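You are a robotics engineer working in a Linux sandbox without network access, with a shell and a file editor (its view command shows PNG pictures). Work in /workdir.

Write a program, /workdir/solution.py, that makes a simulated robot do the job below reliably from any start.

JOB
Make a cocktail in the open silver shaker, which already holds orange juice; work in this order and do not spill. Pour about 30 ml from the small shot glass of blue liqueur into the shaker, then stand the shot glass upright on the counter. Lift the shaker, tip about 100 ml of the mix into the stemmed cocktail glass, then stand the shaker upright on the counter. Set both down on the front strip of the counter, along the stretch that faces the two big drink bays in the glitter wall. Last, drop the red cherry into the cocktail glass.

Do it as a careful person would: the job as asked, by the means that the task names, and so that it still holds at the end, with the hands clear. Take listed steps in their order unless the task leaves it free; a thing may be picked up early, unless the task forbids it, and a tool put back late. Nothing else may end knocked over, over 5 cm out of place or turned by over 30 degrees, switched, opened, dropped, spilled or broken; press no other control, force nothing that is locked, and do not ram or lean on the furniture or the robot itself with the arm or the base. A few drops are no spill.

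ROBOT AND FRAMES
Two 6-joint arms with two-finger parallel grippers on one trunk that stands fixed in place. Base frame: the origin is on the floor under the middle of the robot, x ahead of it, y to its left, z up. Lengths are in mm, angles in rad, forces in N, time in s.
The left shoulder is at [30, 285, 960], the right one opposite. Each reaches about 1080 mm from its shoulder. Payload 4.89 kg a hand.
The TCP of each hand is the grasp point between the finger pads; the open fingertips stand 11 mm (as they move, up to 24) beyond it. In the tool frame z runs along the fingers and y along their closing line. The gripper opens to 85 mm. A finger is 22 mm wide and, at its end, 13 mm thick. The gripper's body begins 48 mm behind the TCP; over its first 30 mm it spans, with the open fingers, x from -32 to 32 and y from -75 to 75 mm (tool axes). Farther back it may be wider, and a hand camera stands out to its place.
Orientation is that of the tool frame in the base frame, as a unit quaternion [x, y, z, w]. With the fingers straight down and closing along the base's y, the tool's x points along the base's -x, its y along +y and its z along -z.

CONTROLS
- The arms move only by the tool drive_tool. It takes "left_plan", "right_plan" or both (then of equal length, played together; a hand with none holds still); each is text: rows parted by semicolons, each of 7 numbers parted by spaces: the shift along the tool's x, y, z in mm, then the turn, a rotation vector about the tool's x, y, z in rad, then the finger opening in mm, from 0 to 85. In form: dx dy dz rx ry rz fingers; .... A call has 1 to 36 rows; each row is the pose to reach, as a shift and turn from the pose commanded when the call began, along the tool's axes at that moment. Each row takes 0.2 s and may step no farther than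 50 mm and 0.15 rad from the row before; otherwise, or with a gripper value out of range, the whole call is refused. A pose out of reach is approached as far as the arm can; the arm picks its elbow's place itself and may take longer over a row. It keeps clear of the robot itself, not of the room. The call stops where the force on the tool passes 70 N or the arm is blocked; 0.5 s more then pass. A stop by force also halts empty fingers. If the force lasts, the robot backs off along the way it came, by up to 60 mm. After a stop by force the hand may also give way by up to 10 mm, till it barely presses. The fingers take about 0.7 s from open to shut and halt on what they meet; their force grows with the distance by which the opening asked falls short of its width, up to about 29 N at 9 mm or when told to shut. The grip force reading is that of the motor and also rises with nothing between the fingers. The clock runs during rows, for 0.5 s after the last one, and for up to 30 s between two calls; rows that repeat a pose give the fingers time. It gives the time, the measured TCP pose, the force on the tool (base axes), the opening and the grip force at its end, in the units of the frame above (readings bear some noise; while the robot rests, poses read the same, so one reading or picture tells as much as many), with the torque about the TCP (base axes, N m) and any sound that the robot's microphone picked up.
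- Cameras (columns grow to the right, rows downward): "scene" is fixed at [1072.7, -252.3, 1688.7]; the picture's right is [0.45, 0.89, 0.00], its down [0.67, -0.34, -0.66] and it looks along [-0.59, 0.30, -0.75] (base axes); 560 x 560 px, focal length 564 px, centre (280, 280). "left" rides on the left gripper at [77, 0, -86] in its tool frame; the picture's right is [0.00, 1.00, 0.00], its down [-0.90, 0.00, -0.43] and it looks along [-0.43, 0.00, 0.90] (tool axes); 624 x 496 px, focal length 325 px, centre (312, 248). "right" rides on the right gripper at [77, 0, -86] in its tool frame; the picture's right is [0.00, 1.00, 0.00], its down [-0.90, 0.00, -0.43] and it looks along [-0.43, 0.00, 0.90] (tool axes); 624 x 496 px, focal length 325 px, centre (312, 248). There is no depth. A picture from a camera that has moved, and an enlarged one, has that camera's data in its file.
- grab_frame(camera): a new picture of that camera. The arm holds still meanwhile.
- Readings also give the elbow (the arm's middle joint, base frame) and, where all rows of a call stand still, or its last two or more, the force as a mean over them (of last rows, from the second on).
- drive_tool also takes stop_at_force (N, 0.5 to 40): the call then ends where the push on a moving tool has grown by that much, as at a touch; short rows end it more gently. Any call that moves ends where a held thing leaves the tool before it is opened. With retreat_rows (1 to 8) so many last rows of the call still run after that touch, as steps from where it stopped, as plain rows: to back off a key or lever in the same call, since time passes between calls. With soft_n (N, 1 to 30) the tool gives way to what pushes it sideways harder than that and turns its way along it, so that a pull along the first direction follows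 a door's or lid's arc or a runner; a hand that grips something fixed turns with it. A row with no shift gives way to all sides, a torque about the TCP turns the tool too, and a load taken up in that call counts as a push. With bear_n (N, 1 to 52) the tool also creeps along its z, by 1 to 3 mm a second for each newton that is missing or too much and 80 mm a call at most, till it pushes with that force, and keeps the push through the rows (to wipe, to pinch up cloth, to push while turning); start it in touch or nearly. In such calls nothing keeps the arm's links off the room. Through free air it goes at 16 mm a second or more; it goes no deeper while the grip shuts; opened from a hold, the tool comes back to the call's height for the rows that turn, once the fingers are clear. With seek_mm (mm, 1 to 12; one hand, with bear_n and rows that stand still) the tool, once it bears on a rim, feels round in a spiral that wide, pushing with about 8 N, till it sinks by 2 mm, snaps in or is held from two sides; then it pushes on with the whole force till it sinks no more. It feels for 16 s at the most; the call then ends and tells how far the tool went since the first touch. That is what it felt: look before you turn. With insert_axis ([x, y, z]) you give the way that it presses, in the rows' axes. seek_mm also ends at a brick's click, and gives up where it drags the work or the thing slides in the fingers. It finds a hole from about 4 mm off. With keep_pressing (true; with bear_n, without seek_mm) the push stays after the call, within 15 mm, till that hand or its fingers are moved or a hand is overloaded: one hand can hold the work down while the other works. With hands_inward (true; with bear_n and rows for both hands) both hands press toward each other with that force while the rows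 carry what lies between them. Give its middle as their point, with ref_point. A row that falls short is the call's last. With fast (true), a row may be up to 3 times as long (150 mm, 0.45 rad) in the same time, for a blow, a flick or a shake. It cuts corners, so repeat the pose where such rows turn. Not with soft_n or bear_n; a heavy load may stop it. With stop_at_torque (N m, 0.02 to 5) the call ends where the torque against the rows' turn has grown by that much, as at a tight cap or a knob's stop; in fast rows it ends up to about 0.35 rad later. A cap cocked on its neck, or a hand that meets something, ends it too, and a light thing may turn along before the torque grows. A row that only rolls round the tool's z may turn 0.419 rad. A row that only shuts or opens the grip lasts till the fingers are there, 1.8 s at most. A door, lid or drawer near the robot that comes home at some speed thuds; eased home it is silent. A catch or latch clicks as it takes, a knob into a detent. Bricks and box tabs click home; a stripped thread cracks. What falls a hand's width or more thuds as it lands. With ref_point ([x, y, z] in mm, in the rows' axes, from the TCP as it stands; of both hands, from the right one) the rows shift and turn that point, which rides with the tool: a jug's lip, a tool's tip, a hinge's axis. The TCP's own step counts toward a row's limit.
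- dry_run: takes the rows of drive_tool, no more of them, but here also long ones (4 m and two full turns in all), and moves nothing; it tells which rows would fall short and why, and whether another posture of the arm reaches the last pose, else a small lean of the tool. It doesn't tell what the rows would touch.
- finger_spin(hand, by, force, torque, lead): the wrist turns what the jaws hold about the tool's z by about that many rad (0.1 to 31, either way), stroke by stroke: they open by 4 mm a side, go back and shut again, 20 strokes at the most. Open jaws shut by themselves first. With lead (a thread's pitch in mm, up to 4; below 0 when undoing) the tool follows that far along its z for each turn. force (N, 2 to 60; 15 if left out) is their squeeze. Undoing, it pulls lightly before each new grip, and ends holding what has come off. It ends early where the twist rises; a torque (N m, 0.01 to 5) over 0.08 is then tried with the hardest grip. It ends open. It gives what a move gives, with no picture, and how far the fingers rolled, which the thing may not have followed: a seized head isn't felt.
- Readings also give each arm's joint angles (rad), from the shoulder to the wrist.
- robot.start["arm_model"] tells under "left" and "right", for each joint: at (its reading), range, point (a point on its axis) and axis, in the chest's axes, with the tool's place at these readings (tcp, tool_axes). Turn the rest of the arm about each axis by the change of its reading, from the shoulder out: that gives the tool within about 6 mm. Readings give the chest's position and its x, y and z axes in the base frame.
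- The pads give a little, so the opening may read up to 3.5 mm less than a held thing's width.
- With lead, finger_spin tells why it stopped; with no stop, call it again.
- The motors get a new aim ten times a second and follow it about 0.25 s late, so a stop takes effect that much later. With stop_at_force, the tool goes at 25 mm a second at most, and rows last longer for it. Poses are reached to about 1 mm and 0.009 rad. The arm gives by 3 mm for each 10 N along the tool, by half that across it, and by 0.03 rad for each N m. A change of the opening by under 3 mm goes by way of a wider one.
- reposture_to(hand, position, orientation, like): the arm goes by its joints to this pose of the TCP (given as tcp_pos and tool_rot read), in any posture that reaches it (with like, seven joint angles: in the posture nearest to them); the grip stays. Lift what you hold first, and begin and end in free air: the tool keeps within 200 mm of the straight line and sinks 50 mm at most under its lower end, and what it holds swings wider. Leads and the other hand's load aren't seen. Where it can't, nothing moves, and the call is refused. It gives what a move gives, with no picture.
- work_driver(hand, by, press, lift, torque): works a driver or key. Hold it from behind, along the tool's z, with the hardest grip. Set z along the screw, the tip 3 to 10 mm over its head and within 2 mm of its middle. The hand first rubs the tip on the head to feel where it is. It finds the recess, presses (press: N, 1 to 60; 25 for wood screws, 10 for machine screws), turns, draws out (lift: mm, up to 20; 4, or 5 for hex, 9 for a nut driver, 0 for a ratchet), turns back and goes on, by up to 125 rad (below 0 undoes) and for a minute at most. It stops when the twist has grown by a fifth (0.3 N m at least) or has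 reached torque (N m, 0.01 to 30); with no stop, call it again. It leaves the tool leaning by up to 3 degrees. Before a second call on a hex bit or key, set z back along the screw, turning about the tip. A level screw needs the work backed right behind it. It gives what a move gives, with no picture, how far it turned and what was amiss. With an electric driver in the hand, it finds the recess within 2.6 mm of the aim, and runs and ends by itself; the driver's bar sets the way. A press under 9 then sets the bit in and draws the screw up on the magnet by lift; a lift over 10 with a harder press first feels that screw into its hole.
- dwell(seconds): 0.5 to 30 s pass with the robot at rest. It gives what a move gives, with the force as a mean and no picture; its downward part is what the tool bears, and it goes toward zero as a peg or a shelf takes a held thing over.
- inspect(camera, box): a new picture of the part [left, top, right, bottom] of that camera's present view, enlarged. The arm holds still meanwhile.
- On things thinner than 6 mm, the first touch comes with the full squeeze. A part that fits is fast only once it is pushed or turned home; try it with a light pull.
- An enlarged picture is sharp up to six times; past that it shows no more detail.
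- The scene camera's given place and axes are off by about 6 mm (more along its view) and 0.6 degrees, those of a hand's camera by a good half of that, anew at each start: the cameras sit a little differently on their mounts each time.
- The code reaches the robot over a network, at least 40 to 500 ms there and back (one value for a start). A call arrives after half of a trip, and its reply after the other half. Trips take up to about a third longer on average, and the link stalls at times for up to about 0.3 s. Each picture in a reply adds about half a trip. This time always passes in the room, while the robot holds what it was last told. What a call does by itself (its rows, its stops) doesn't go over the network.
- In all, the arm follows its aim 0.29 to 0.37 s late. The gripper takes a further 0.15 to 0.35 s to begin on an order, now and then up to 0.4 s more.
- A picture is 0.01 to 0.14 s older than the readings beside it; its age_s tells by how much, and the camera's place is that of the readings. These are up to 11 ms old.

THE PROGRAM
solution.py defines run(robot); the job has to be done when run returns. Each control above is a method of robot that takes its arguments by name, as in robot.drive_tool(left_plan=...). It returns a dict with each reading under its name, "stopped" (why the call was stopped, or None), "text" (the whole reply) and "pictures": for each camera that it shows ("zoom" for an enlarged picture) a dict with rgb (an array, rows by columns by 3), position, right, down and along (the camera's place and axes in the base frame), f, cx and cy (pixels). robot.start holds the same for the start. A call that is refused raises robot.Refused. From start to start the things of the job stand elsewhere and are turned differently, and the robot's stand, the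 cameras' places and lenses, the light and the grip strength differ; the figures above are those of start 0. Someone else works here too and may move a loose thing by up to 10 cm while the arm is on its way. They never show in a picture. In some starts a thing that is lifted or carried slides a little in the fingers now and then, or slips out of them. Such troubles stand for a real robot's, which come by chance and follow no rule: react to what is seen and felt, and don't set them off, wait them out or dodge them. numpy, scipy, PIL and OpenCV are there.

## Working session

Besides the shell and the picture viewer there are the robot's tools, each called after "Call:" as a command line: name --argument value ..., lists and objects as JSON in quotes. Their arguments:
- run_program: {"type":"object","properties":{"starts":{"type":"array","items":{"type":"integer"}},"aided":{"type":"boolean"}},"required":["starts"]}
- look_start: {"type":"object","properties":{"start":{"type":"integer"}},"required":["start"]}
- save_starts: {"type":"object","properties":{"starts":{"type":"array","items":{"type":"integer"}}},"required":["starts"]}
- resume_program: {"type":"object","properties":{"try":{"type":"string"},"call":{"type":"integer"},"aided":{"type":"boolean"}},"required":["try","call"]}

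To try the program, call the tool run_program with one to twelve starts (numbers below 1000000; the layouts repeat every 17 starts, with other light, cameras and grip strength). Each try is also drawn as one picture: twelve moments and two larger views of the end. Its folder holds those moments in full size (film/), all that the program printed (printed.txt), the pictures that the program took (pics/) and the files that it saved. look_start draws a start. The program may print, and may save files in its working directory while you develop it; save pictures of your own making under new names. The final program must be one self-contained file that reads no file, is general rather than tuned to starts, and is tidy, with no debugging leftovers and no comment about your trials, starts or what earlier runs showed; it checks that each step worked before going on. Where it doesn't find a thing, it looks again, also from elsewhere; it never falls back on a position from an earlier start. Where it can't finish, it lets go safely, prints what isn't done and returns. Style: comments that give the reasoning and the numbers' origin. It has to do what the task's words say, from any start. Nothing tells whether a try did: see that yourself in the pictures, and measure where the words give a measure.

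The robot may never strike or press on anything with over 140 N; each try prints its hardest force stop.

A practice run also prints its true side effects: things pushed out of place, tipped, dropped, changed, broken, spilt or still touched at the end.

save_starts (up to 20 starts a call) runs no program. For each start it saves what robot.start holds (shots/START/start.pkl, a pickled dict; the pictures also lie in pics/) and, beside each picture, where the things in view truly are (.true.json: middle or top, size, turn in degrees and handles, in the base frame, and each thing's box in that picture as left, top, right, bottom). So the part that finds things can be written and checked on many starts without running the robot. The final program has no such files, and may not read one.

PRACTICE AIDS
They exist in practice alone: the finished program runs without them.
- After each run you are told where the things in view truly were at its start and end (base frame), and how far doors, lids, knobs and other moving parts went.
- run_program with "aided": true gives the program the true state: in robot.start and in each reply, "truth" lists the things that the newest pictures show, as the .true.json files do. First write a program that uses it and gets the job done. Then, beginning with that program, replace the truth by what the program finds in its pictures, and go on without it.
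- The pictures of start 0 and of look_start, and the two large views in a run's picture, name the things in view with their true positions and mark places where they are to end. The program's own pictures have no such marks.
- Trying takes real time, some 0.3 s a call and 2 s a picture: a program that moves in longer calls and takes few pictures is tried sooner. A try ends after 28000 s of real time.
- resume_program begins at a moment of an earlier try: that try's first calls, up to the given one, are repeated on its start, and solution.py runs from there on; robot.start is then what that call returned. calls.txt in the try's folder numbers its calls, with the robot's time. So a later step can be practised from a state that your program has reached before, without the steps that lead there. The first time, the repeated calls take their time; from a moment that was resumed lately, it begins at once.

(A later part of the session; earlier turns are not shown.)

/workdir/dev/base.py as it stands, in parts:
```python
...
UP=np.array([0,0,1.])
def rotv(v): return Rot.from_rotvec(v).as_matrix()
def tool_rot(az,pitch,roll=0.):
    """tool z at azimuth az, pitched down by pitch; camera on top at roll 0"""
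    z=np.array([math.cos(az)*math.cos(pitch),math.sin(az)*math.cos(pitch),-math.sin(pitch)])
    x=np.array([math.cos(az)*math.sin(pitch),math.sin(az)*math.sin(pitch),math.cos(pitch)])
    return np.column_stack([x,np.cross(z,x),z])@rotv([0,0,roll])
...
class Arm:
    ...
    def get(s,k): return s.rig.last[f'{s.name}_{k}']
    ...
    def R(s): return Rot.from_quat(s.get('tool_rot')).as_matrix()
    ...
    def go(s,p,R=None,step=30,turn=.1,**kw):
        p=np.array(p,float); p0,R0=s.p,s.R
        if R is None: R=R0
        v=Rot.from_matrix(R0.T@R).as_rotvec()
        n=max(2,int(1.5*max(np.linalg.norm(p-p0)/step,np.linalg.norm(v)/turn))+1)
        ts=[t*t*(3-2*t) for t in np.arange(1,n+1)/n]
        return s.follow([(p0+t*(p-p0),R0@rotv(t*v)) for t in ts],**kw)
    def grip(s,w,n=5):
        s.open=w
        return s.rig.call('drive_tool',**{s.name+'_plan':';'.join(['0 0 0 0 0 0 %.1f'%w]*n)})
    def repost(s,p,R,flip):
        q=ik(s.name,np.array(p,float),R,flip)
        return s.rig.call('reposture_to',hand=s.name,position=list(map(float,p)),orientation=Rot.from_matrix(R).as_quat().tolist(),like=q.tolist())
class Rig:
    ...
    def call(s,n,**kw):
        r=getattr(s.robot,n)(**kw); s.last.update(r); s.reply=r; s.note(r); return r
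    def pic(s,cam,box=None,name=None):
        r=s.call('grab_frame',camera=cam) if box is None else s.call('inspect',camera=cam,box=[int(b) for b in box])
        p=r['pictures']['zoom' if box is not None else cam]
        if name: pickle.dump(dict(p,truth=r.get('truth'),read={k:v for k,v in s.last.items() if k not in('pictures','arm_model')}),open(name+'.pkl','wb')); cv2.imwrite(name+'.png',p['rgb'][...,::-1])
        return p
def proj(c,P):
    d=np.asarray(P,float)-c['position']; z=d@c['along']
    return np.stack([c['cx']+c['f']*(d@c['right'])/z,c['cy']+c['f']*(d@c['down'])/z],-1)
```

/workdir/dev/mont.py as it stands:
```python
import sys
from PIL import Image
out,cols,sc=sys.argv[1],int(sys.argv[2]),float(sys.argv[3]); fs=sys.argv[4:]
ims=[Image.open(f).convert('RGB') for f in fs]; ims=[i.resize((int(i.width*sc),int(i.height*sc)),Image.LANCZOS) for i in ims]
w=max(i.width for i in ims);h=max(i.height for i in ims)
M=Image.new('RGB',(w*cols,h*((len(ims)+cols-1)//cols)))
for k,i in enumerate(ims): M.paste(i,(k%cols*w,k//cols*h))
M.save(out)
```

View /workdir/pics/m.png

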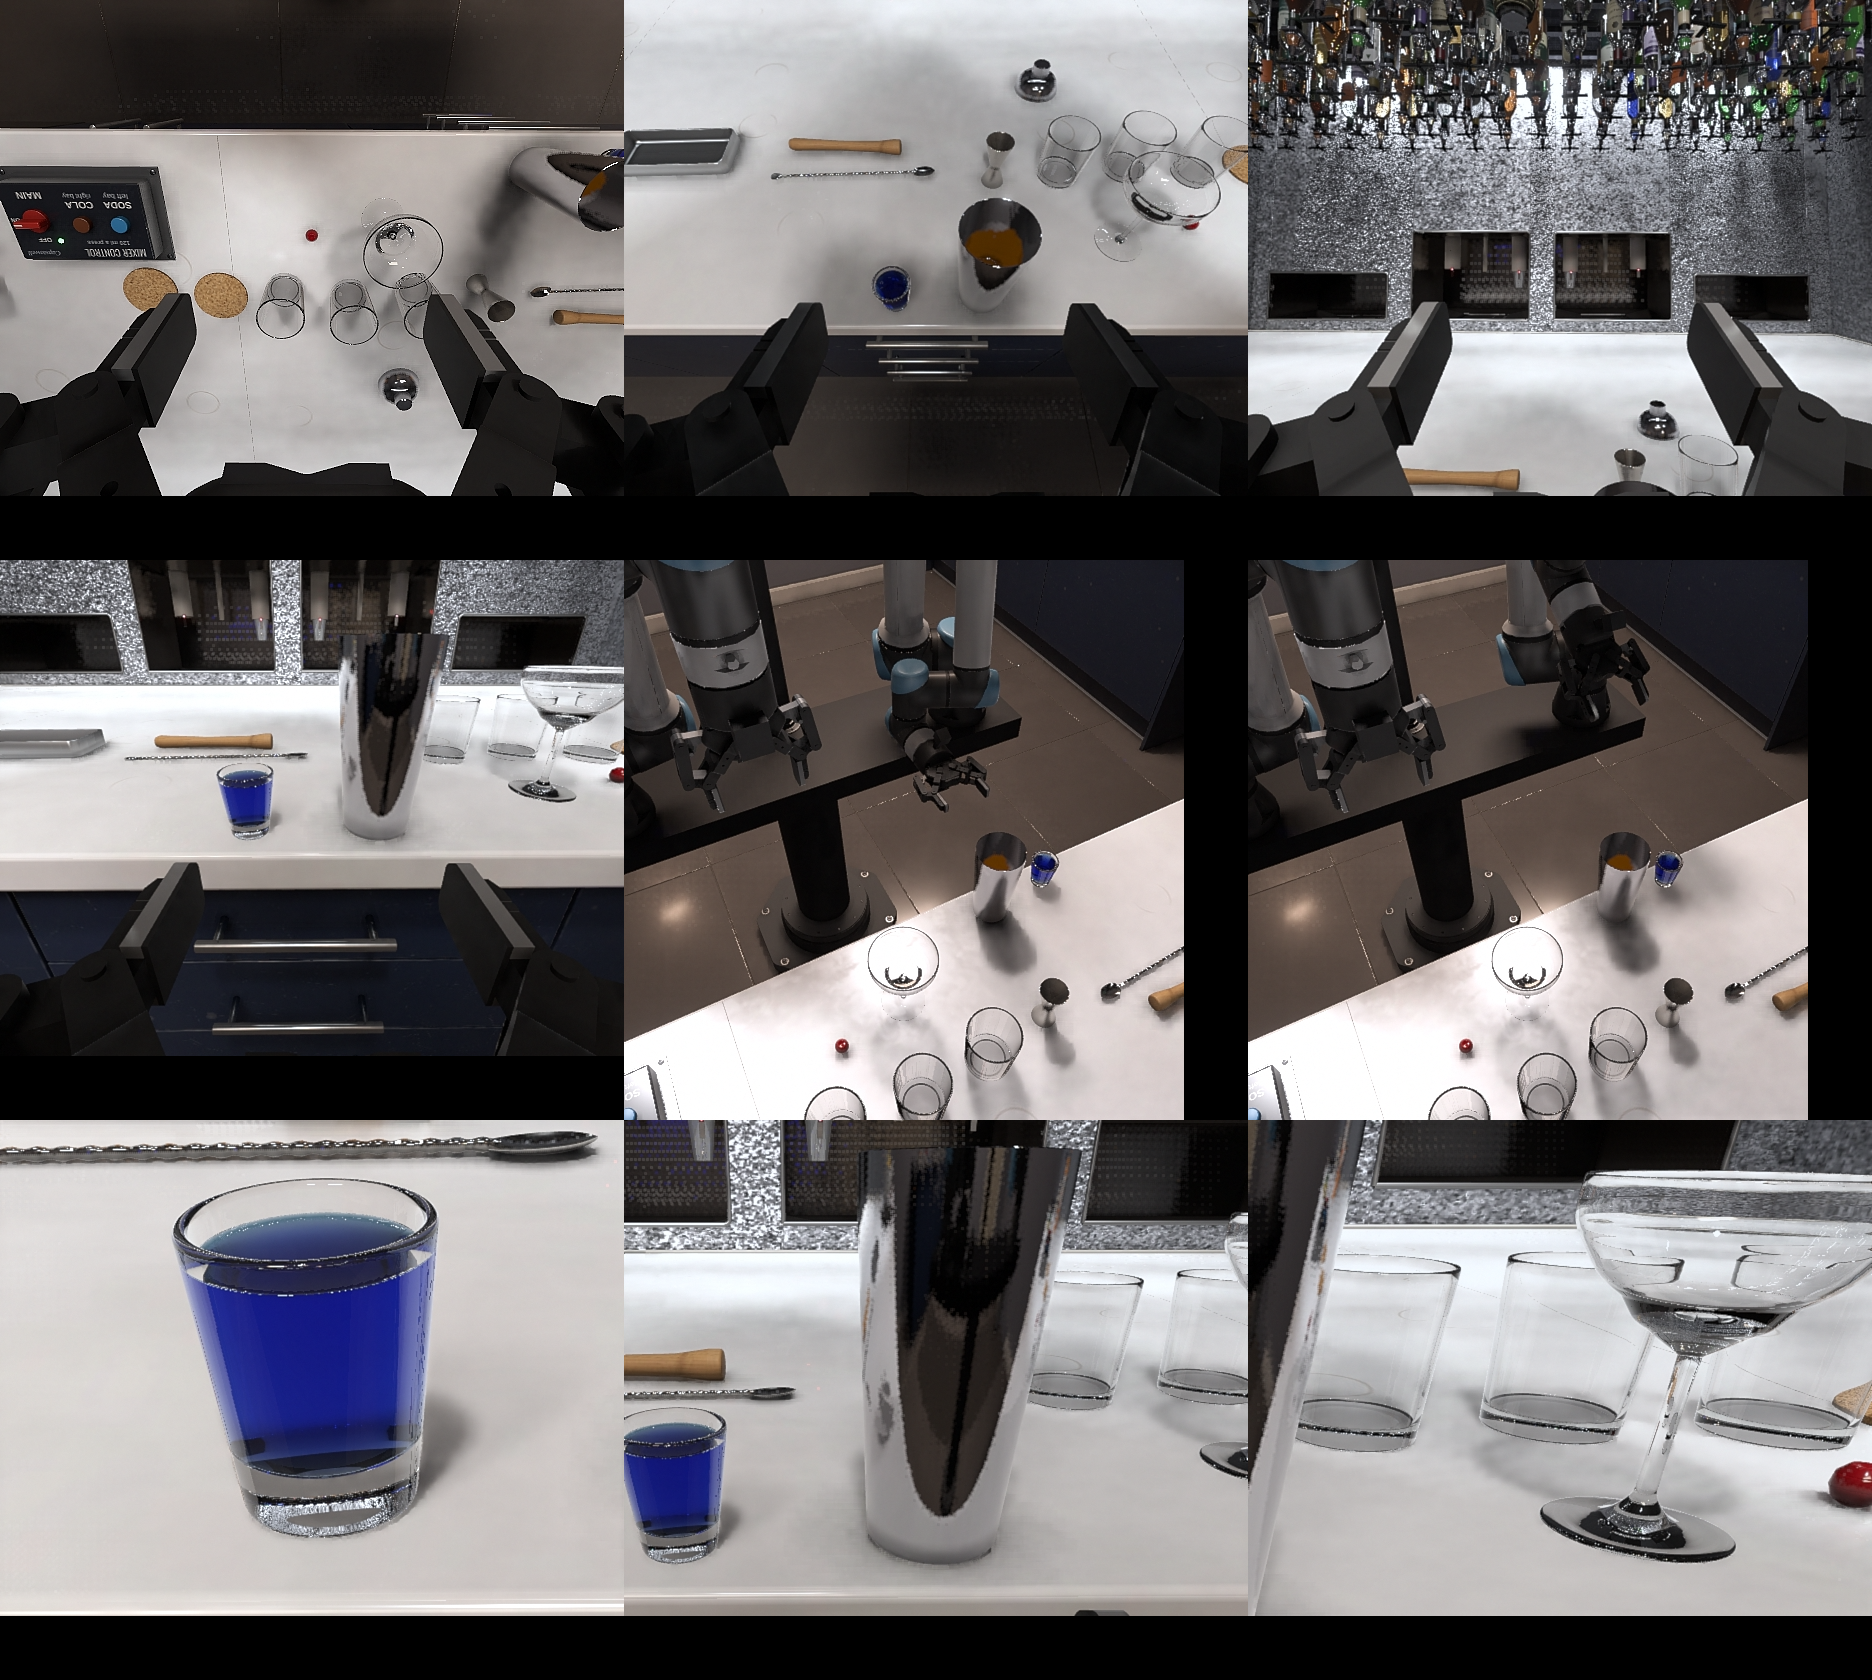

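```bash
cd /workdir; cat > dev/rect.py <<'E'
import sys; sys.path.insert(0,'/workdir/dev')
from base import *
def rect(c,xy,W,H,s,z0=820):
    d=np.array([*xy,0])-c['position']; d[2]=0; d/=np.linalg.norm(d); n=np.array([d[1],-d[0],0])
    u=np.arange(-W*s,W*s)/s; v=np.arange(H*s,-10*s,-1)/s
    P=np.array([*xy,z0])+u[None,:,None]*n+v[:,None,None]*UP
    m=proj(c,P).astype(np.float32)-.5
    im=cv2.remap(c['rgb'][...,::-1],m[...,0],m[...,1],cv2.INTER_CUBIC)
    for k in range(0,H,10):
        y=int((H-k)*s); ov=im.copy(); cv2.line(ov,(0,y),(im.shape[1],y),(0,160,0),1); im=cv2.addWeighted(im,.6,ov,.4,0); cv2.putText(im,str(k),(0,y),0,.4,(0,0,255))
    for k in range(-(W//10)*10,W,10):
        x=int((k+W)*s); ov=im.copy(); cv2.line(ov,(x,0),(x,im.shape[0]),(0,160,0),1); im=cv2.addWeighted(im,.6,ov,.4,0); cv2.putText(im,str(k),(x,10),0,.4,(0,0,255))
    return im
if __name__=='__main__':
    D='runs/003_start0/'
    a=rect(pickle.load(open(D+'z_shot.pkl','rb')),(620,270),32,80,8)
    b=rect(pickle.load(open(D+'z_shaker.pkl','rb')),(631,150),50,170,4)
    c=rect(pickle.load(open(D+'z_glass.pkl','rb')),(717,-71),60,170,4)
    cv2.imwrite('pics/m.png',np.hstack([a,b,c]))
E
python3 dev/rect.py; python3 - <<'E'
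import sys; sys.path.insert(0,'/workdir/dev')
from base import *
def back(c,u,v,z):
    d=c['along']+c['right']*(u-c['cx'])/c['f']+c['down']*(v-c['cy'])/c['f']; return (c['position']+d*(z-c['position'][2])/d[2]).round(0)
D='/workdir/runs/003_start0/'
c=pickle.load(open(D+'r_top.pkl','rb'))
print('edge',back(c,100,131,820),back(c,500,131,820))
print('tumbl base',[back(c,u,v,820) for u,v in [(285,287),(349,293),(412,286)]])
for z in (900,910,920): print('tumbl rim',z,[back(c,u,v,z) for u,v in [(281,319),(354,324),(430,319),(256,319),(306,319)]])
print('box',back(c,165,166,820),back(c,176,260,820),'coaster',back(c,151,289,820),back(c,221,295,820),'lid',back(c,399,386,830))
c=pickle.load(open(D+'l_a.pkl','rb'))
print('edge',back(c,100,325,820),back(c,500,325,820),'tray',back(c,118,130,845),back(c,110,175,820),'spoon',back(c,148,175,824),back(c,310,171,824),'muddler',back(c,165,145,830),back(c,277,147,830))
c=pickle.load(open(D+'l_up.pkl','rb'))
w=back(c,312,333,820); print('wall',w)
for u,v in [(165,233),(423,233),(165,318),(423,318)]:
    d=c['along']+c['right']*(u-c['cx'])/c['f']+c['down']*(v-c['cy'])/c['f']; print((c['position']+d*(w[0]-c['position'][0])/d[0]).round())
E
```

```text
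edge [ 576. -507.  820.] [576.  94. 820.]
tumbl base [array([ 852., -239.,  820.]), array([ 865., -118.,  820.]), array([849.,  -2., 820.])]
tumbl rim 900 [array([ 863., -240.,  900.]), array([ 874., -118.,  900.]), array([863.,   8., 900.]), array([ 863., -281.,  900.]), array([ 863., -198.,  900.])]
tumbl rim 910 [array([ 856., -239.,  910.]), array([ 866., -120.,  910.]), array([856.,   3., 910.]), array([ 856., -279.,  910.]), array([ 856., -198.,  910.])]
tumbl rim 920 [array([ 848., -238.,  920.]), array([ 858., -121.,  920.]), array([848.,  -1., 920.]), array([ 848., -277.,  920.]), array([ 848., -198.,  920.])]
box [ 628. -419.  820.] [ 795. -432.  820.] coaster [ 856. -490.  820.] [ 869. -360.  820.] lid [1097.    0.  830.]
edge [586. 505. 820.] [585. -47. 820.] tray [951. 577. 845.] [862. 578. 820.] spoon [858. 506. 824.] [866. 216. 824.] muddler [927. 489. 830.] [921. 278. 830.]
wall [2133.  219.  820.]
[2133. 1024. 1357.]
[2133. -384. 1360.]
[2133. 1011.  897.]
[2133. -377.  902.]
```

View /workdir/pics/m.png

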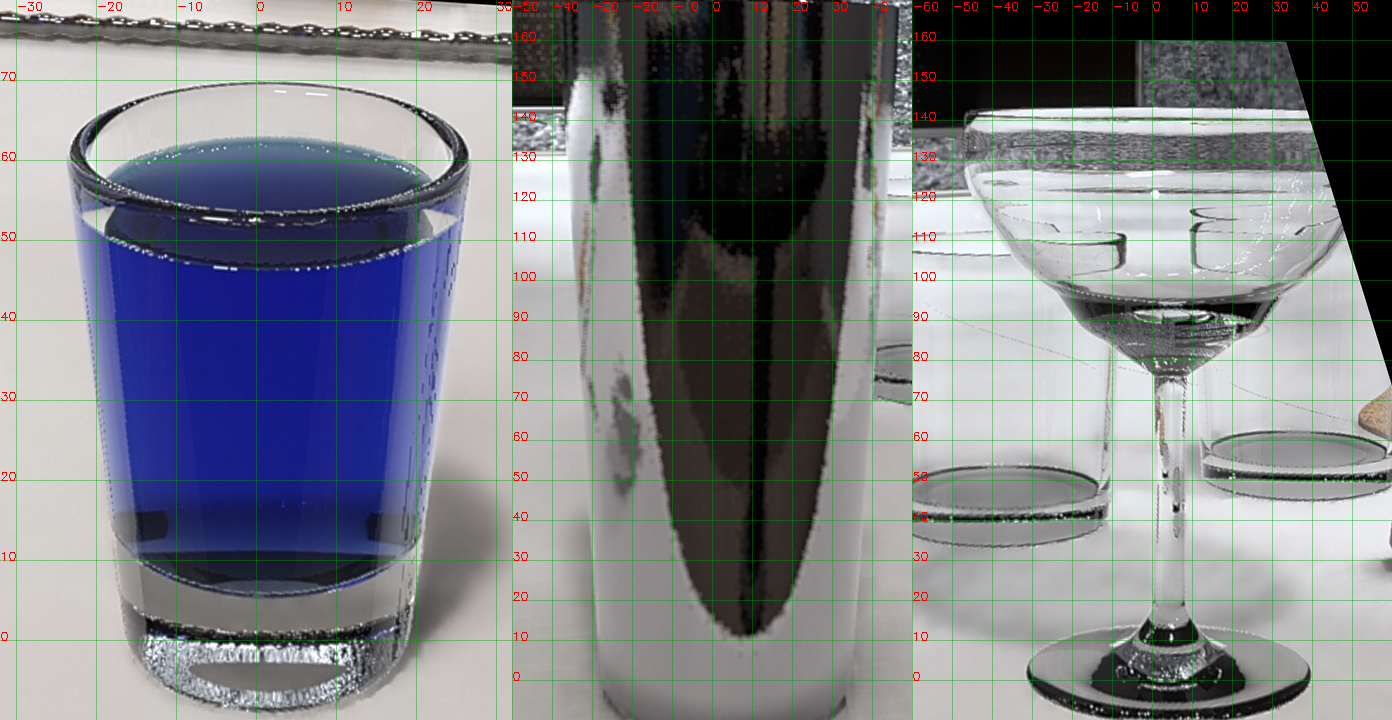

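```bash
cd /workdir; cat >> dev/base.py <<'E'
def weigh(g,a,t):
    r=g.call('dwell',seconds=t); return np.array(r[a.name+'_mean force'])
def pour_pose(lip,d,t,az,pitch,h,H,r):
    Ro=rotv(np.cross(UP,d)*t)
    return np.array(lip)+Ro@((h-H)*UP-r*np.array(d)),Ro@tool_rot(az,pitch)
def zoom(g,cam,P,half,name=None):
    c=g.pic(cam); u=proj(c,P); k=half*c['f']/((np.array(P)-c['position'])@c['along']); h,w=c['rgb'].shape[:2]
    return g.pic(cam,[max(0,u[0]-k*w/h),max(0,u[1]-k),min(w,u[0]+k*w/h),min(h,u[1]+k)],name=name)
def retained(r0,r1,z0,H,t):
    z=np.linspace(z0,H,400); r=r0+(r1-r0)*(z-z0)/(H-z0)
    x=np.clip((r1-(H-z)/math.tan(t))/r,-1,1)
    return float(np.trapezoid(r*r*(np.arccos(x)-x*np.sqrt(1-x*x)),z))/1000
E
python3 - <<'E'
import sys; sys.path.insert(0,'/workdir/dev')
from base import *
print([(t,round(retained(17,23,12,60,math.radians(t)),1)) for t in [1,10,15,20,30,40,50,55,60,65,70,75,80]])
print([(t,round(retained(30.5,40.5,2,165,math.radians(t)),1)) for t in [1,40,50,55,60,65,70,72,74,76,78,80,82,84,86]])
E
cat dev/base.py > solution.py; cat >> solution.py <<'E'
def run(robot):
    g=Rig(robot); L,Rr=g.left,g.right
    for t in [1,1,1,1,3,3,3,3,10,10,10,10]: print(t,weigh(g,L,t),g.reply['right_mean force'])
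    Rr.repost([480,-210,1150],tool_rot(0,.6),1)
    Rr.go([560,-90,1080],tool_rot(1.0,-0.1))
    L.repost([480,270,1150],tool_rot(0,.6),1)
    pit=.35; R=tool_rot(0,pit); P=np.array([620,270,850.])
    L.go(P-120*R[:,2],R); g.pic('left',name='a0')
    L.go(P,step=15); print('tare',weigh(g,L,10)); g.pic('left',name='a1')
    r=L.grip(0); print(r['left_gripper_width'],r['left_gripper_force'],weigh(g,L,3))
    L.go(P+[0,0,40],step=10); print('w',weigh(g,L,10),weigh(g,L,10),L.get('gripper_width')); g.pic('left',name='a2')
    L.go(P+[0,0,170],step=20)
    d=np.array([0,-1,0.]); lip=[625,165,1035]
    for t in [0,15,25,40,50,60,65]:
        p,Rt=pour_pose(lip,d,math.radians(t),0,pit,30,60,24)
        L.go(p,Rt,step=15,turn=.04)
        zoom(g,'right',lip,90,'b%d'%t)
        print(t,g.last['clock'],weigh(g,L,2),weigh(g,L,4),weigh(g,L,10),weigh(g,L,10),L.get('gripper_width'),L.p-p,g.reply.get('sound'))
    g.pic('left',name='a3'); zoom(g,'scene',lip,130,'s1')
    print(g.truth)
    p,Rt=pour_pose(lip,d,0,0,pit,30,60,24); L.go(p,Rt,turn=.06)
    print('w',weigh(g,L,10),weigh(g,L,10)); g.pic('left',name='a4')
    L.go(P+[0,0,170]); L.go(P+[0,0,10]); r=L.go(P-[0,0,5],stop_at_force=3); print(r['text'])
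    L.grip(85); L.go(P-120*R[:,2]); zoom(g,'left',P,45,'a5')
E
```

```text
[(1, 60.1), (10, 54.2), (15, 51.0), (20, 47.8), (30, 40.9), (40, 33.2), (50, 23.8), (55, 18.5), (60, 13.6), (65, 9.3), (70, 5.7), (75, 2.7), (80, 0.6)]
[(1, 646.0), (40, 487.2), (50, 425.9), (55, 386.9), (60, 339.1), (65, 278.1), (70, 200.6), (72, 168.5), (74, 137.3), (76, 107.4), (78, 79.5), (80, 53.9), (82, 31.5), (84, 13.2), (86, 1.2)]
```

Call:
run_program --starts '[0]' --aided true

```text
start 0: the program ran to its end; ended at 394 s after 90 calls; force stops 0; side effects: none; picture: runs/004_start0/film.png
truly, at the start (base frame, mm): shot glass middle [620.0, 270.0, 850.0], turned -95.0 degrees; cocktail shaker middle [631.0, 150.0, 903.0], turned 101.0 degrees; bar counter front top [780.0, 300.0, 820.0], turned -90.0 degrees; cocktail glass middle [717.0, -71.0, 890.0], turned 85.0 degrees; cocktail cherry middle [745.0, -190.0, 829.0], turned 44.0 degrees
truly, at the end (base frame, mm): shot glass middle [621.0, 269.0, 850.0], turned -102.0 degrees; cocktail shaker middle [628.0, 147.0, 903.0], turned 109.0 degrees; bar counter front top [780.0, 300.0, 820.0], turned -90.0 degrees; cocktail glass middle [717.0, -71.0, 890.0], turned 85.0 degrees; cocktail cherry middle [745.0, -190.0, 829.0], turned 44.0 degrees; bar spoon middle [855.0, 360.0, 824.0], turned -88.0 degrees; jigger middle [843.0, 115.0, 864.0], turned -90.0 degrees; top tool unit drawer middle [830.0, 228.0, 692.0], slid to 0.0 (shut 0.0, open 475.0); tumbler middle [858.0, 0.0, 866.0], turned -90.0 degrees; tumbler middle [870.0, -120.0, 866.0], turned -90.0 degrees; tumbler middle [858.0, -240.0, 866.0], turned -90.0 degrees; muddler middle [915.0, 380.0, 834.0], turned -93.0 degrees
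truly, parts that move: top tool unit drawer slides from 0 (shut) to 475 (open) mm: 0 at the start, 0 to 0 on the way, 0 at the end; second tool unit drawer slides from 0 (shut) to 475 (open) mm: 0 at the start, 0 to 0 on the way, 0 at the end
, 147.0, 903.0], 'size': [83.0, 81.0, 165.0], 'yaw': 109.0, 'tilt': 0, 'foot_top_z': [820.0, 985.0]}, 'bar counter front': {'name': 'bar counter front', 'top': [780.0, 300.0, 820.0], 'size': [1440.0, 360.0], 'yaw': -90.0}, 'cocktail glass': {'name': 'cocktail glass', 'centre': [717.0, -71.0, 890.0], 'size': [103.0, 100.0, 140.0], 'yaw': 85.0, 'tilt': 0, 'foot_top_z': [820.0, 960.0], 'handles': [[717.0, -71.0, 872.0]]}, 'cocktail cherry': {'name': 'cocktail cherry', 'centre': [745.0, -190.0, 829.0], 'size': [21.0, 20.0, 19.0], 'yaw': 44.0, 'tilt': 0, 'foot_top_z': [820.0, 839.0]}, 'tumbler': {'name': 'tumbler', 'centre': [858.0, -240.0, 866.0], 'size': [80.0, 78.0, 92.0], 'yaw': -90.0, 'tilt': 0, 'foot_top_z': [820.0, 912.0]}, 'jigger': {'name': 'jigger', 'centre': [843.0, 115.0, 864.0], 'size': [44.0, 42.0, 88.0], 'yaw': -90.0, 'tilt': 0, 'foot_top_z': [820.0, 908.0]}, 'bar spoon': {'name': 'bar spoon', 'centre': [855.0, 360.0, 824.0], 'size': [290.0, 24.0, 7.0], 'yaw': -88.0, 'tilt': 0, 'foot_top_z': [820.0, 827.0], 'handles': [[853.0, 403.0, 823.0]]}, 'top tool unit drawer': {'name': 'top tool unit drawer', 'centre': [830.0, 228.0, 692.0], 'handles': [[584.0, 228.0, 709.0]], 'moves': 'slides', 'axis': [-1.0, 0.0, 0.0], 'now': 0.0, 'shut_open': [0.0, 475.0]}, 'muddler': {'name': 'muddler', 'centre': [915.0, 380.0, 834.0], 'size': [205.0, 28.0, 28.0], 'yaw': -93.0, 'tilt': 0, 'foot_top_z': [820.0, 848.0], 'handles': [[917.0, 421.0, 832.0]]}, 'second tool unit drawer': {'name': 'second tool unit drawer', 'centre': [830.0, 228.0, 557.0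], 'handles': [[584.0, 228.0, 574.0]], 'moves': 'slides', 'axis': [-1.0, 0.0, 0.0], 'now': 0.0, 'shut_open': [0.0, 475.0]}}
w [-0.21  0.97 10.46] [-0.17  0.62  9.98]
clock: 388.0
left_tcp_pos: [620.0, 269.6, 845.0]
left_tool_rot: [0.819, -0.002, 0.573, 0.0]
left_ft_force: [0.2, 0.9, 0.0]
left_moment: [0.01, 0.02, 0.01]
left_gripper_width: 42.2
left_gripper_force: 23.2
left_joint angles: [0.047, 0.393, 0.0, 2.18, 0.653, -1.614, 0.012]
left_elbow: [220.6, 407.2, 1354.2]
right_tcp_pos: [559.8, -90.4, 1080.3]
right_tool_rot: [0.59, 0.318, 0.652, -0.355]
right_ft_force: [-0.4, 0.1, 0.5]
right_moment: [-0.03, 0.0, -0.01]
right_gripper_width: 85.4
right_gripper_force: 0.0
right_joint angles: [-0.016, 0.072, 0.0, 2.128, 0.82, -0.569, 0.166]
right_elbow: [91.1, -411.8, 1386.1]
left joints allow a turn about the tool's z of: [2.967, -2.967]
chest position: [0.1, 0.1, 960.0]
chest axes: [[1.0, 0.0, 0.0], [0.0, 1.0, 0.0], [0.0, 0.0, 1.0]]
```

```bash
cd /workdir/runs/004_start0; head -24 printed.txt | cut -c1-250; python3 /workdir/dev/mont.py /workdir/pics/m.png 4 .7 a0.png a1.png a2.png b0.png b15.png b25.png b40.png b60.png a3.png s1.png a4.png a5.png
```

```text
1 [-0.13 -0.01 -0.26] [0.33, 0.06, -0.18]
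1 [0.04 0.05 0.08] [0.04, -0.11, 0.15]
1 [-0.06  0.13  0.07] [0.22, -0.17, -0.01]
1 [-0.1   0.11 -0.03] [-0.15, -0.25, 0.02]
3 [-0.11  0.18 -0.03] [0.0, 0.03, 0.08]
3 [-0.06 -0.16 -0.06] [-0.03, 0.02, 0.18]
3 [-0.02  0.02  0.09] [0.01, 0.02, 0.09]
3 [ 0.07 -0.04  0.16] [0.04, -0.09, -0.12]
10 [-0.02 -0.02 -0.1 ] [-0.05, 0.01, -0.09]
10 [ 0.04  0.04 -0.09] [0.06, 0.03, -0.11]
10 [-0.04 -0.04  0.02] [-0.05, 0.01, 0.0]
10 [ 0.    0.08 -0.01] [0.09, -0.01, 0.05]
tare [-0.06  0.07  0.04]
44.5 28.8 [ 0.04 -0.13  0.22]
w [-0.02 -0.03 -1.12] [ 0.04 -0.06 -1.15] 44.5
0 132.6 [-0.24  0.53 -0.68] [-0.11  0.42 -1.01] [-0.09  0.43 -1.06] [-0.12  0.46 -1.19] 44.1 [ 0.3  0.4 -0.4] None
15 164.9 [-0.14  0.7  -0.9 ] [-0.15  0.56 -0.94] [-0.01  0.67 -1.02] [-0.12  0.51 -0.99] 44.1 [ 0.1        -0.74679118  1.26611771] None
25 196.6 [ 0.1  -0.14 -0.99] [-0.06 -0.08 -1.1 ] [-0.01  0.03 -1.13] [-0.06 -0.01 -1.07] 44.1 [-0.1        -0.22993474  0.14639533] None
40 229.0 [ 0.02 -0.15 -0.99] [ 0.07  0.05 -0.93] [ 0.03 -0.02 -1.09] [ 0.06 -0.02 -1.03] 44.1 [ 0.4         0.43130507 -0.94556934] None
50 260.7 [-0.09 -0.07 -1.02] [ 0.06 -0.01 -0.91] [-0.08  0.03 -0.94] [ 0.03  0.11 -0.94] 44.1 [-0.1         0.09176407  0.49856166] None
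60 292.4 [-0.05 -0.13 -0.85] [ 0.01  0.06 -0.88] [ 0.    0.05 -0.89] [-0.02  0.05 -0.85] 44.0 [0.3        0.41923789 0.41539031] None
65 323.3 [ 0.24  0.05 -0.66] [-0.13 -0.08 -0.78] [ 0.02 -0.01 -0.82] [-0.02  0.03 -0.85] 44.0 [-0.1        -0.03207189 -0.27283904] None
{'shot glass': {'name': 'shot glass', 'centre': [626.0, 201.0, 1045.0], 'size': [50.0, 49.0, 60.0], 'yaw': -111.0, 'tilt': 64, 'foot_top_z': [1006.0, 1084.0]}, 'cocktail shaker': {'name': 'cocktail shaker', 'centre': [628.0, 147.0, 903.0], 'size': [8
w [-0.21  0.97 10.46] [-0.17  0.62  9.98]
```

View /workdir/pics/m.png

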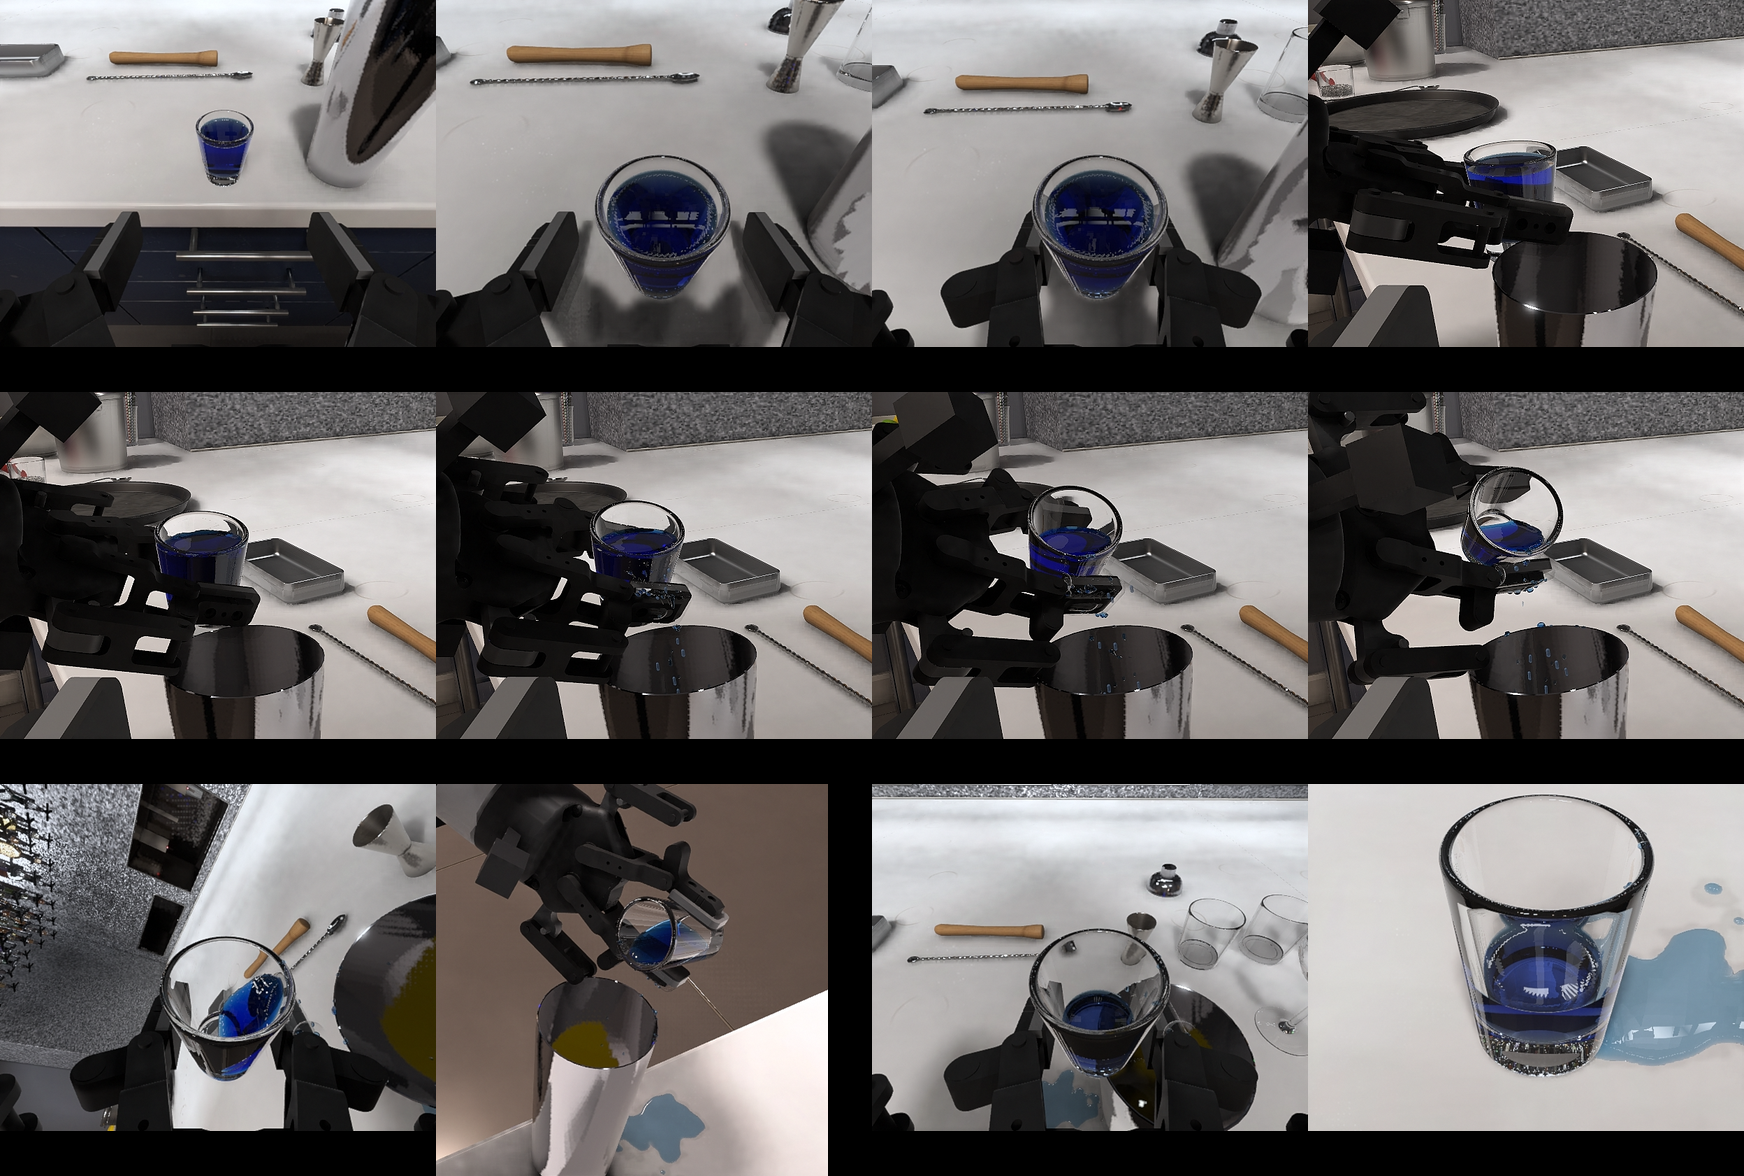

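```bash
cd /workdir/runs/004_start0; ls -l --time-style=full-iso . pics| awk '{print $7,$9}' | sort | sed -n '1,6p;$p'; ls -ld --time-style=full-iso ../00*; python3 /workdir/dev/mont.py /workdir/pics/m.png 3 1 b25.png b40.png b50.png;  sed -n '1,3p;20,24p' calls.txt
```

```text
 
 
 
 
 
00:00:00.000000000 000_left.json
10:53:42.406664460 film
drwxr-xr-x 3 agent agent 4096 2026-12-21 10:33:24.483591616 +0000 ../002_start1
drwxr-xr-x 4 agent agent 4096 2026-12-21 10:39:03.410703935 +0000 ../003_start0
drwxr-xr-x 4 agent agent 4096 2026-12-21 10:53:42.414664460 +0000 ../004_start0
1 1.6 s dwell
2 3.4 s dwell
3 5.1 s dwell
20 96.6 s grab_frame
21 99.4 s drive_tool
22 103.1 s dwell
23 105.4 s drive_tool
24 116.1 s dwell
```

View /workdir/pics/m.png

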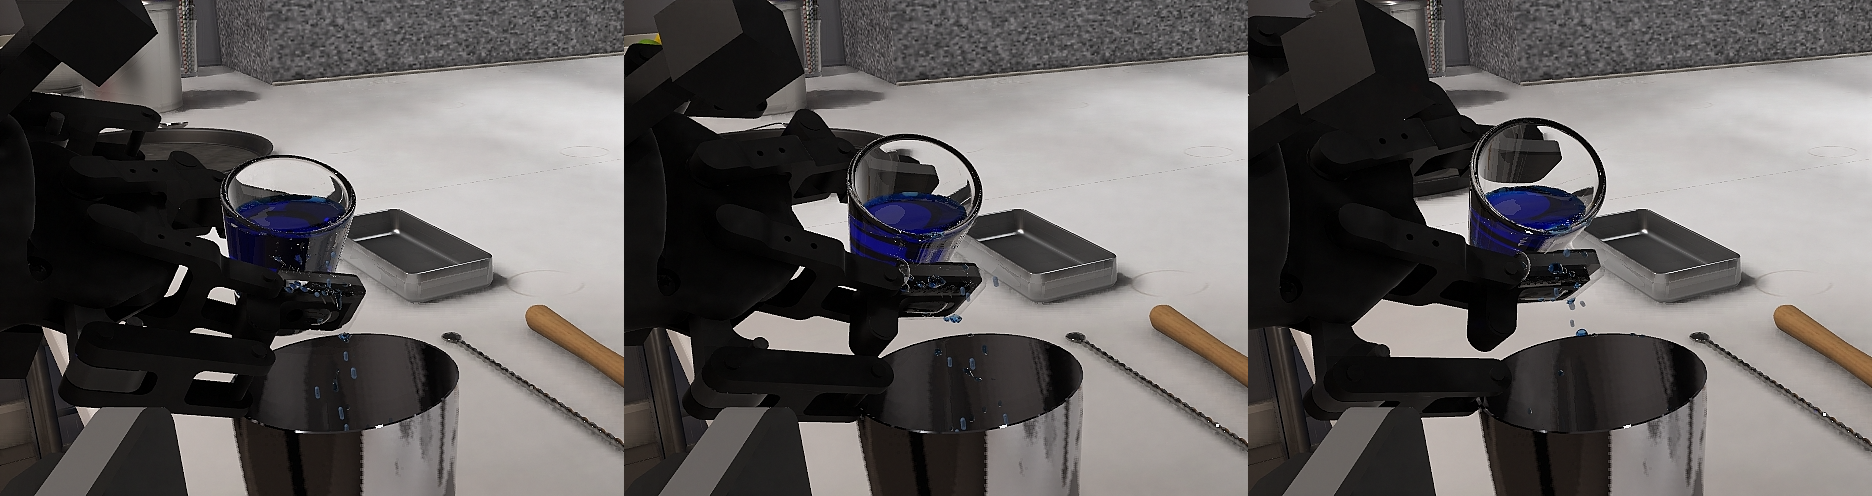

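```bash
cd /workdir; cat dev/base.py > solution.py; cat >> solution.py <<'E'
def hold_pose(lip,d,t,Rg,h,H,r):
    Ro=rotv(np.cross(UP,d)*t)
    return np.array(lip)+Ro@((h-H)*UP-r*np.array(d)),Ro@Rg
def run(robot):
    g=Rig(robot); L,Rr=g.left,g.right
    Rr.repost([430,-110,1100],tool_rot(0.5,.3),1)
    Rr.go([470,60,985],tool_rot(.5,-0.35))
    R=tool_rot(-math.pi/2,math.radians(60),math.pi); P=np.array([620,270,852.])
    L.go([620,330,1200]); L.go([620,330,1100],R)
    L.go(P-90*R[:,2],R); g.pic('left',name='a0')
    L.go(P,step=15); g.pic('left',name='a1')
    r=L.grip(0); print(r['left_gripper_width'],r['left_gripper_force'])
    L.go(P+[0,0,40],step=10); g.pic('left',name='a2')
    L.go(P+[0,0,180],step=20)
    d=np.array([0,-1,0.]); lip=[631,152,1052]
    L.go(*hold_pose(lip,d,0,R,32,60,24)); zoom(g,'right',[631,170,1050],110,'b0'); g.pic('left',name='a3')
    c=g.pic('right'); u=proj(c,[631,160,1025]); box=[u[0]-85,u[1]-68,u[0]+85,u[1]+68]
    for t in [15,25,40,50,54]:
        p,Rt=hold_pose([631,152,1052-t*.1],d,math.radians(t),R,32,60,24)
        L.go(p,Rt,step=15,turn=.06)
        g.pic('right',box,'b%d'%t)
        print(t,g.last['clock'],weigh(g,L,2),L.get('gripper_width'),L.p-p)
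    g.pic('right',box,'b55'); g.pic('left',name='a4')
    print(g.truth['shot glass'])
    L.go(*hold_pose(lip,d,0,R,32,60,24),turn=.06)
    L.go(P+[0,80,200]); L.go(P+[0,80,10]); r=L.go(P+[0,80,-5],stop_at_force=3); print(r['text'][:300])
    L.grip(85); L.go(L.p-90*R[:,2]); L.go(L.p+[0,0,200]); L.go([480,260,1200],tool_rot(math.pi,math.pi/2))
    Rr.go([450,-210,1000],tool_rot(0.3,-.1))
    L.repost([480,260,1150],tool_rot(0,.5),1)
    L.go([480,350,880],tool_rot(0,0)); zoom(g,'left',[620,350,850],45,'a5')
    R=tool_rot(0,0.); P=np.array([631,150,820+75.])
    L.go(P-130*R[:,2],R); g.pic('left',name='c0'); L.go(P,step=15); g.pic('left',name='c1'); print('tare',weigh(g,L,30))
    r=L.grip(0); print(r['left_gripper_width'],r['left_gripper_force'])
    L.go(P+[0,0,60],step=10); print('w',weigh(g,L,30),L.get('gripper_width')); g.pic('left',name='c2'); zoom(g,'right',L.p,150,'c3')
    Rr.go([560,-130,900],tool_rot(.35,-0.35))
    c=g.pic('right'); u=proj(c,[717,-65,950]); box=[u[0]-120,u[1]-96,u[0]+120,u[1]+96]
    g.pic('right',box,'d0')
    L.go(*hold_pose([717,20,1060],d,math.radians(10),R,75,165,41))
    for t in [50,60,66,70,72,74,76,78,80]:
        p,Rt=hold_pose([717,-55,995 if t<60 else 985],d,math.radians(t),R,75,165,41)
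        L.go(p,Rt,step=15,turn=.04)
        g.pic('right',box,'d%d'%t)
        print(t,g.last['clock'],weigh(g,L,8),L.get('gripper_width'),L.p-p,g.truth['cocktail shaker'].get('tilt'))
        if t==76: g.pic('left',name='c4')
    L.go(*hold_pose([717,-55,995],d,math.radians(55),R,75,165,41),turn=.06); L.go(*hold_pose([717,20,1060],d,0,R,75,165,41))
    g.pic('right',box,'d90'); print('w',weigh(g,L,30))
    L.go(P+[30,0,60]); L.go(P+[30,0,8]); r=L.go(P+[30,0,-5],stop_at_force=3); print(r['text'][:300])
    L.grip(85); L.go(P-130*R[:,2],R); zoom(g,'scene',[690,0,880],170,'s2')
E
```

```text
(no output)
```

Call:
run_program --starts '[0]'

```text
start 0: the program crashed; ended at 59 s after 34 calls; force stops 0; side effects: shot glass tipped; shot glass is still touched; picture: runs/005_start0/film.png
truly, at the start (base frame, mm): shot glass middle [620.0, 270.0, 850.0], turned -95.0 degrees; cocktail shaker middle [631.0, 150.0, 903.0], turned 101.0 degrees; bar counter front top [780.0, 300.0, 820.0], turned -90.0 degrees; cocktail glass middle [717.0, -71.0, 890.0], turned 85.0 degrees; cocktail cherry middle [745.0, -190.0, 829.0], turned 44.0 degrees
truly, at the end (base frame, mm): shot glass middle [631.0, 191.0, 1048.0], turned -97.0 degrees; cocktail shaker middle [631.0, 150.0, 903.0], turned 101.0 degrees; bar counter front top [780.0, 300.0, 820.0], turned -90.0 degrees; cocktail glass middle [717.0, -71.0, 890.0], turned 85.0 degrees; cocktail cherry middle [745.0, -190.0, 829.0], turned 44.0 degrees; jigger middle [843.0, 115.0, 864.0], turned -90.0 degrees; bar spoon middle [855.0, 360.0, 824.0], turned -88.0 degrees; tumbler middle [858.0, 0.0, 866.0], turned -90.0 degrees; muddler middle [915.0, 380.0, 834.0], turned -93.0 degrees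; top tool unit drawer middle [830.0, 228.0, 692.0], slid to 0.0 (shut 0.0, open 475.0); tumbler middle [870.0, -120.0, 866.0], turned -90.0 degrees
truly, parts that move: top tool unit drawer slides from 0 (shut) to 475 (open) mm: 0 at the start, 0 to 0 on the way, 0 at the end; second tool unit drawer slides from 0 (shut) to 475 (open) mm: 0 at the start, 0 to 0 on the way, 0 at the end
47.1 25.7
15 35.6 [ 0.03  0.08 -1.02] 47.1 [-1.         -0.62915309 -1.76573395]
25 40.5 [-0.07 -0.05 -1.2 ] 47.1 [ 0.7        -0.48469822  0.13377976]
40 45.8 [ 0.06  0.04 -1.02] 47.5 [-0.5         1.41688029  0.42234177]
50 50.7 [-0.03  0.07 -1.11] 47.5 [ 0.3        -0.97614704 -0.48701356]
54 55.0 [-0.03  0.32 -0.82] 47.5 [-0.4        0.0406781  0.3415792]
Traceback (most recent call last):
  File "solution.py", line 116, in run
    print(g.truth['shot glass'])
          ~~~~~~~^^^^^^^^^^^^^^
KeyError: 'shot glass'
```

```bash
cd /workdir/runs/005_start0; python3 /workdir/dev/mont.py /workdir/pics/m.png 4 .7 a0.png a1.png a2.png a3.png b0.png b15.png b25.png b40.png b50.png b54.png b55.png a4.png; tail -4 calls.txt; cd /workdir; python3 - <<'E'
s=open('solution.py').read()
a=s.index("    Rr.repost([430,-110"); b=s.index("    L.go(*hold_pose(lip,d,0,R,32,60,24),turn=.06)")
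s=s[:a]+"    L.open=0; R=tool_rot(-math.pi/2,math.radians(60),math.pi); P=np.array([620,270,852.]); d=np.array([0,-1,0.]); lip=[631,152,1052]\n    g.call('dwell',seconds=.5)\n"+s[b:]
s=s.replace("g.truth['cocktail shaker'].get('tilt')","g.truth.get('cocktail shaker',{}).get('tilt')")
open('solution.py','w').write(s)
E
```

```text
31 55.2 s inspect
32 58.0 s dwell
33 58.3 s inspect
34 58.6 s grab_frame
```

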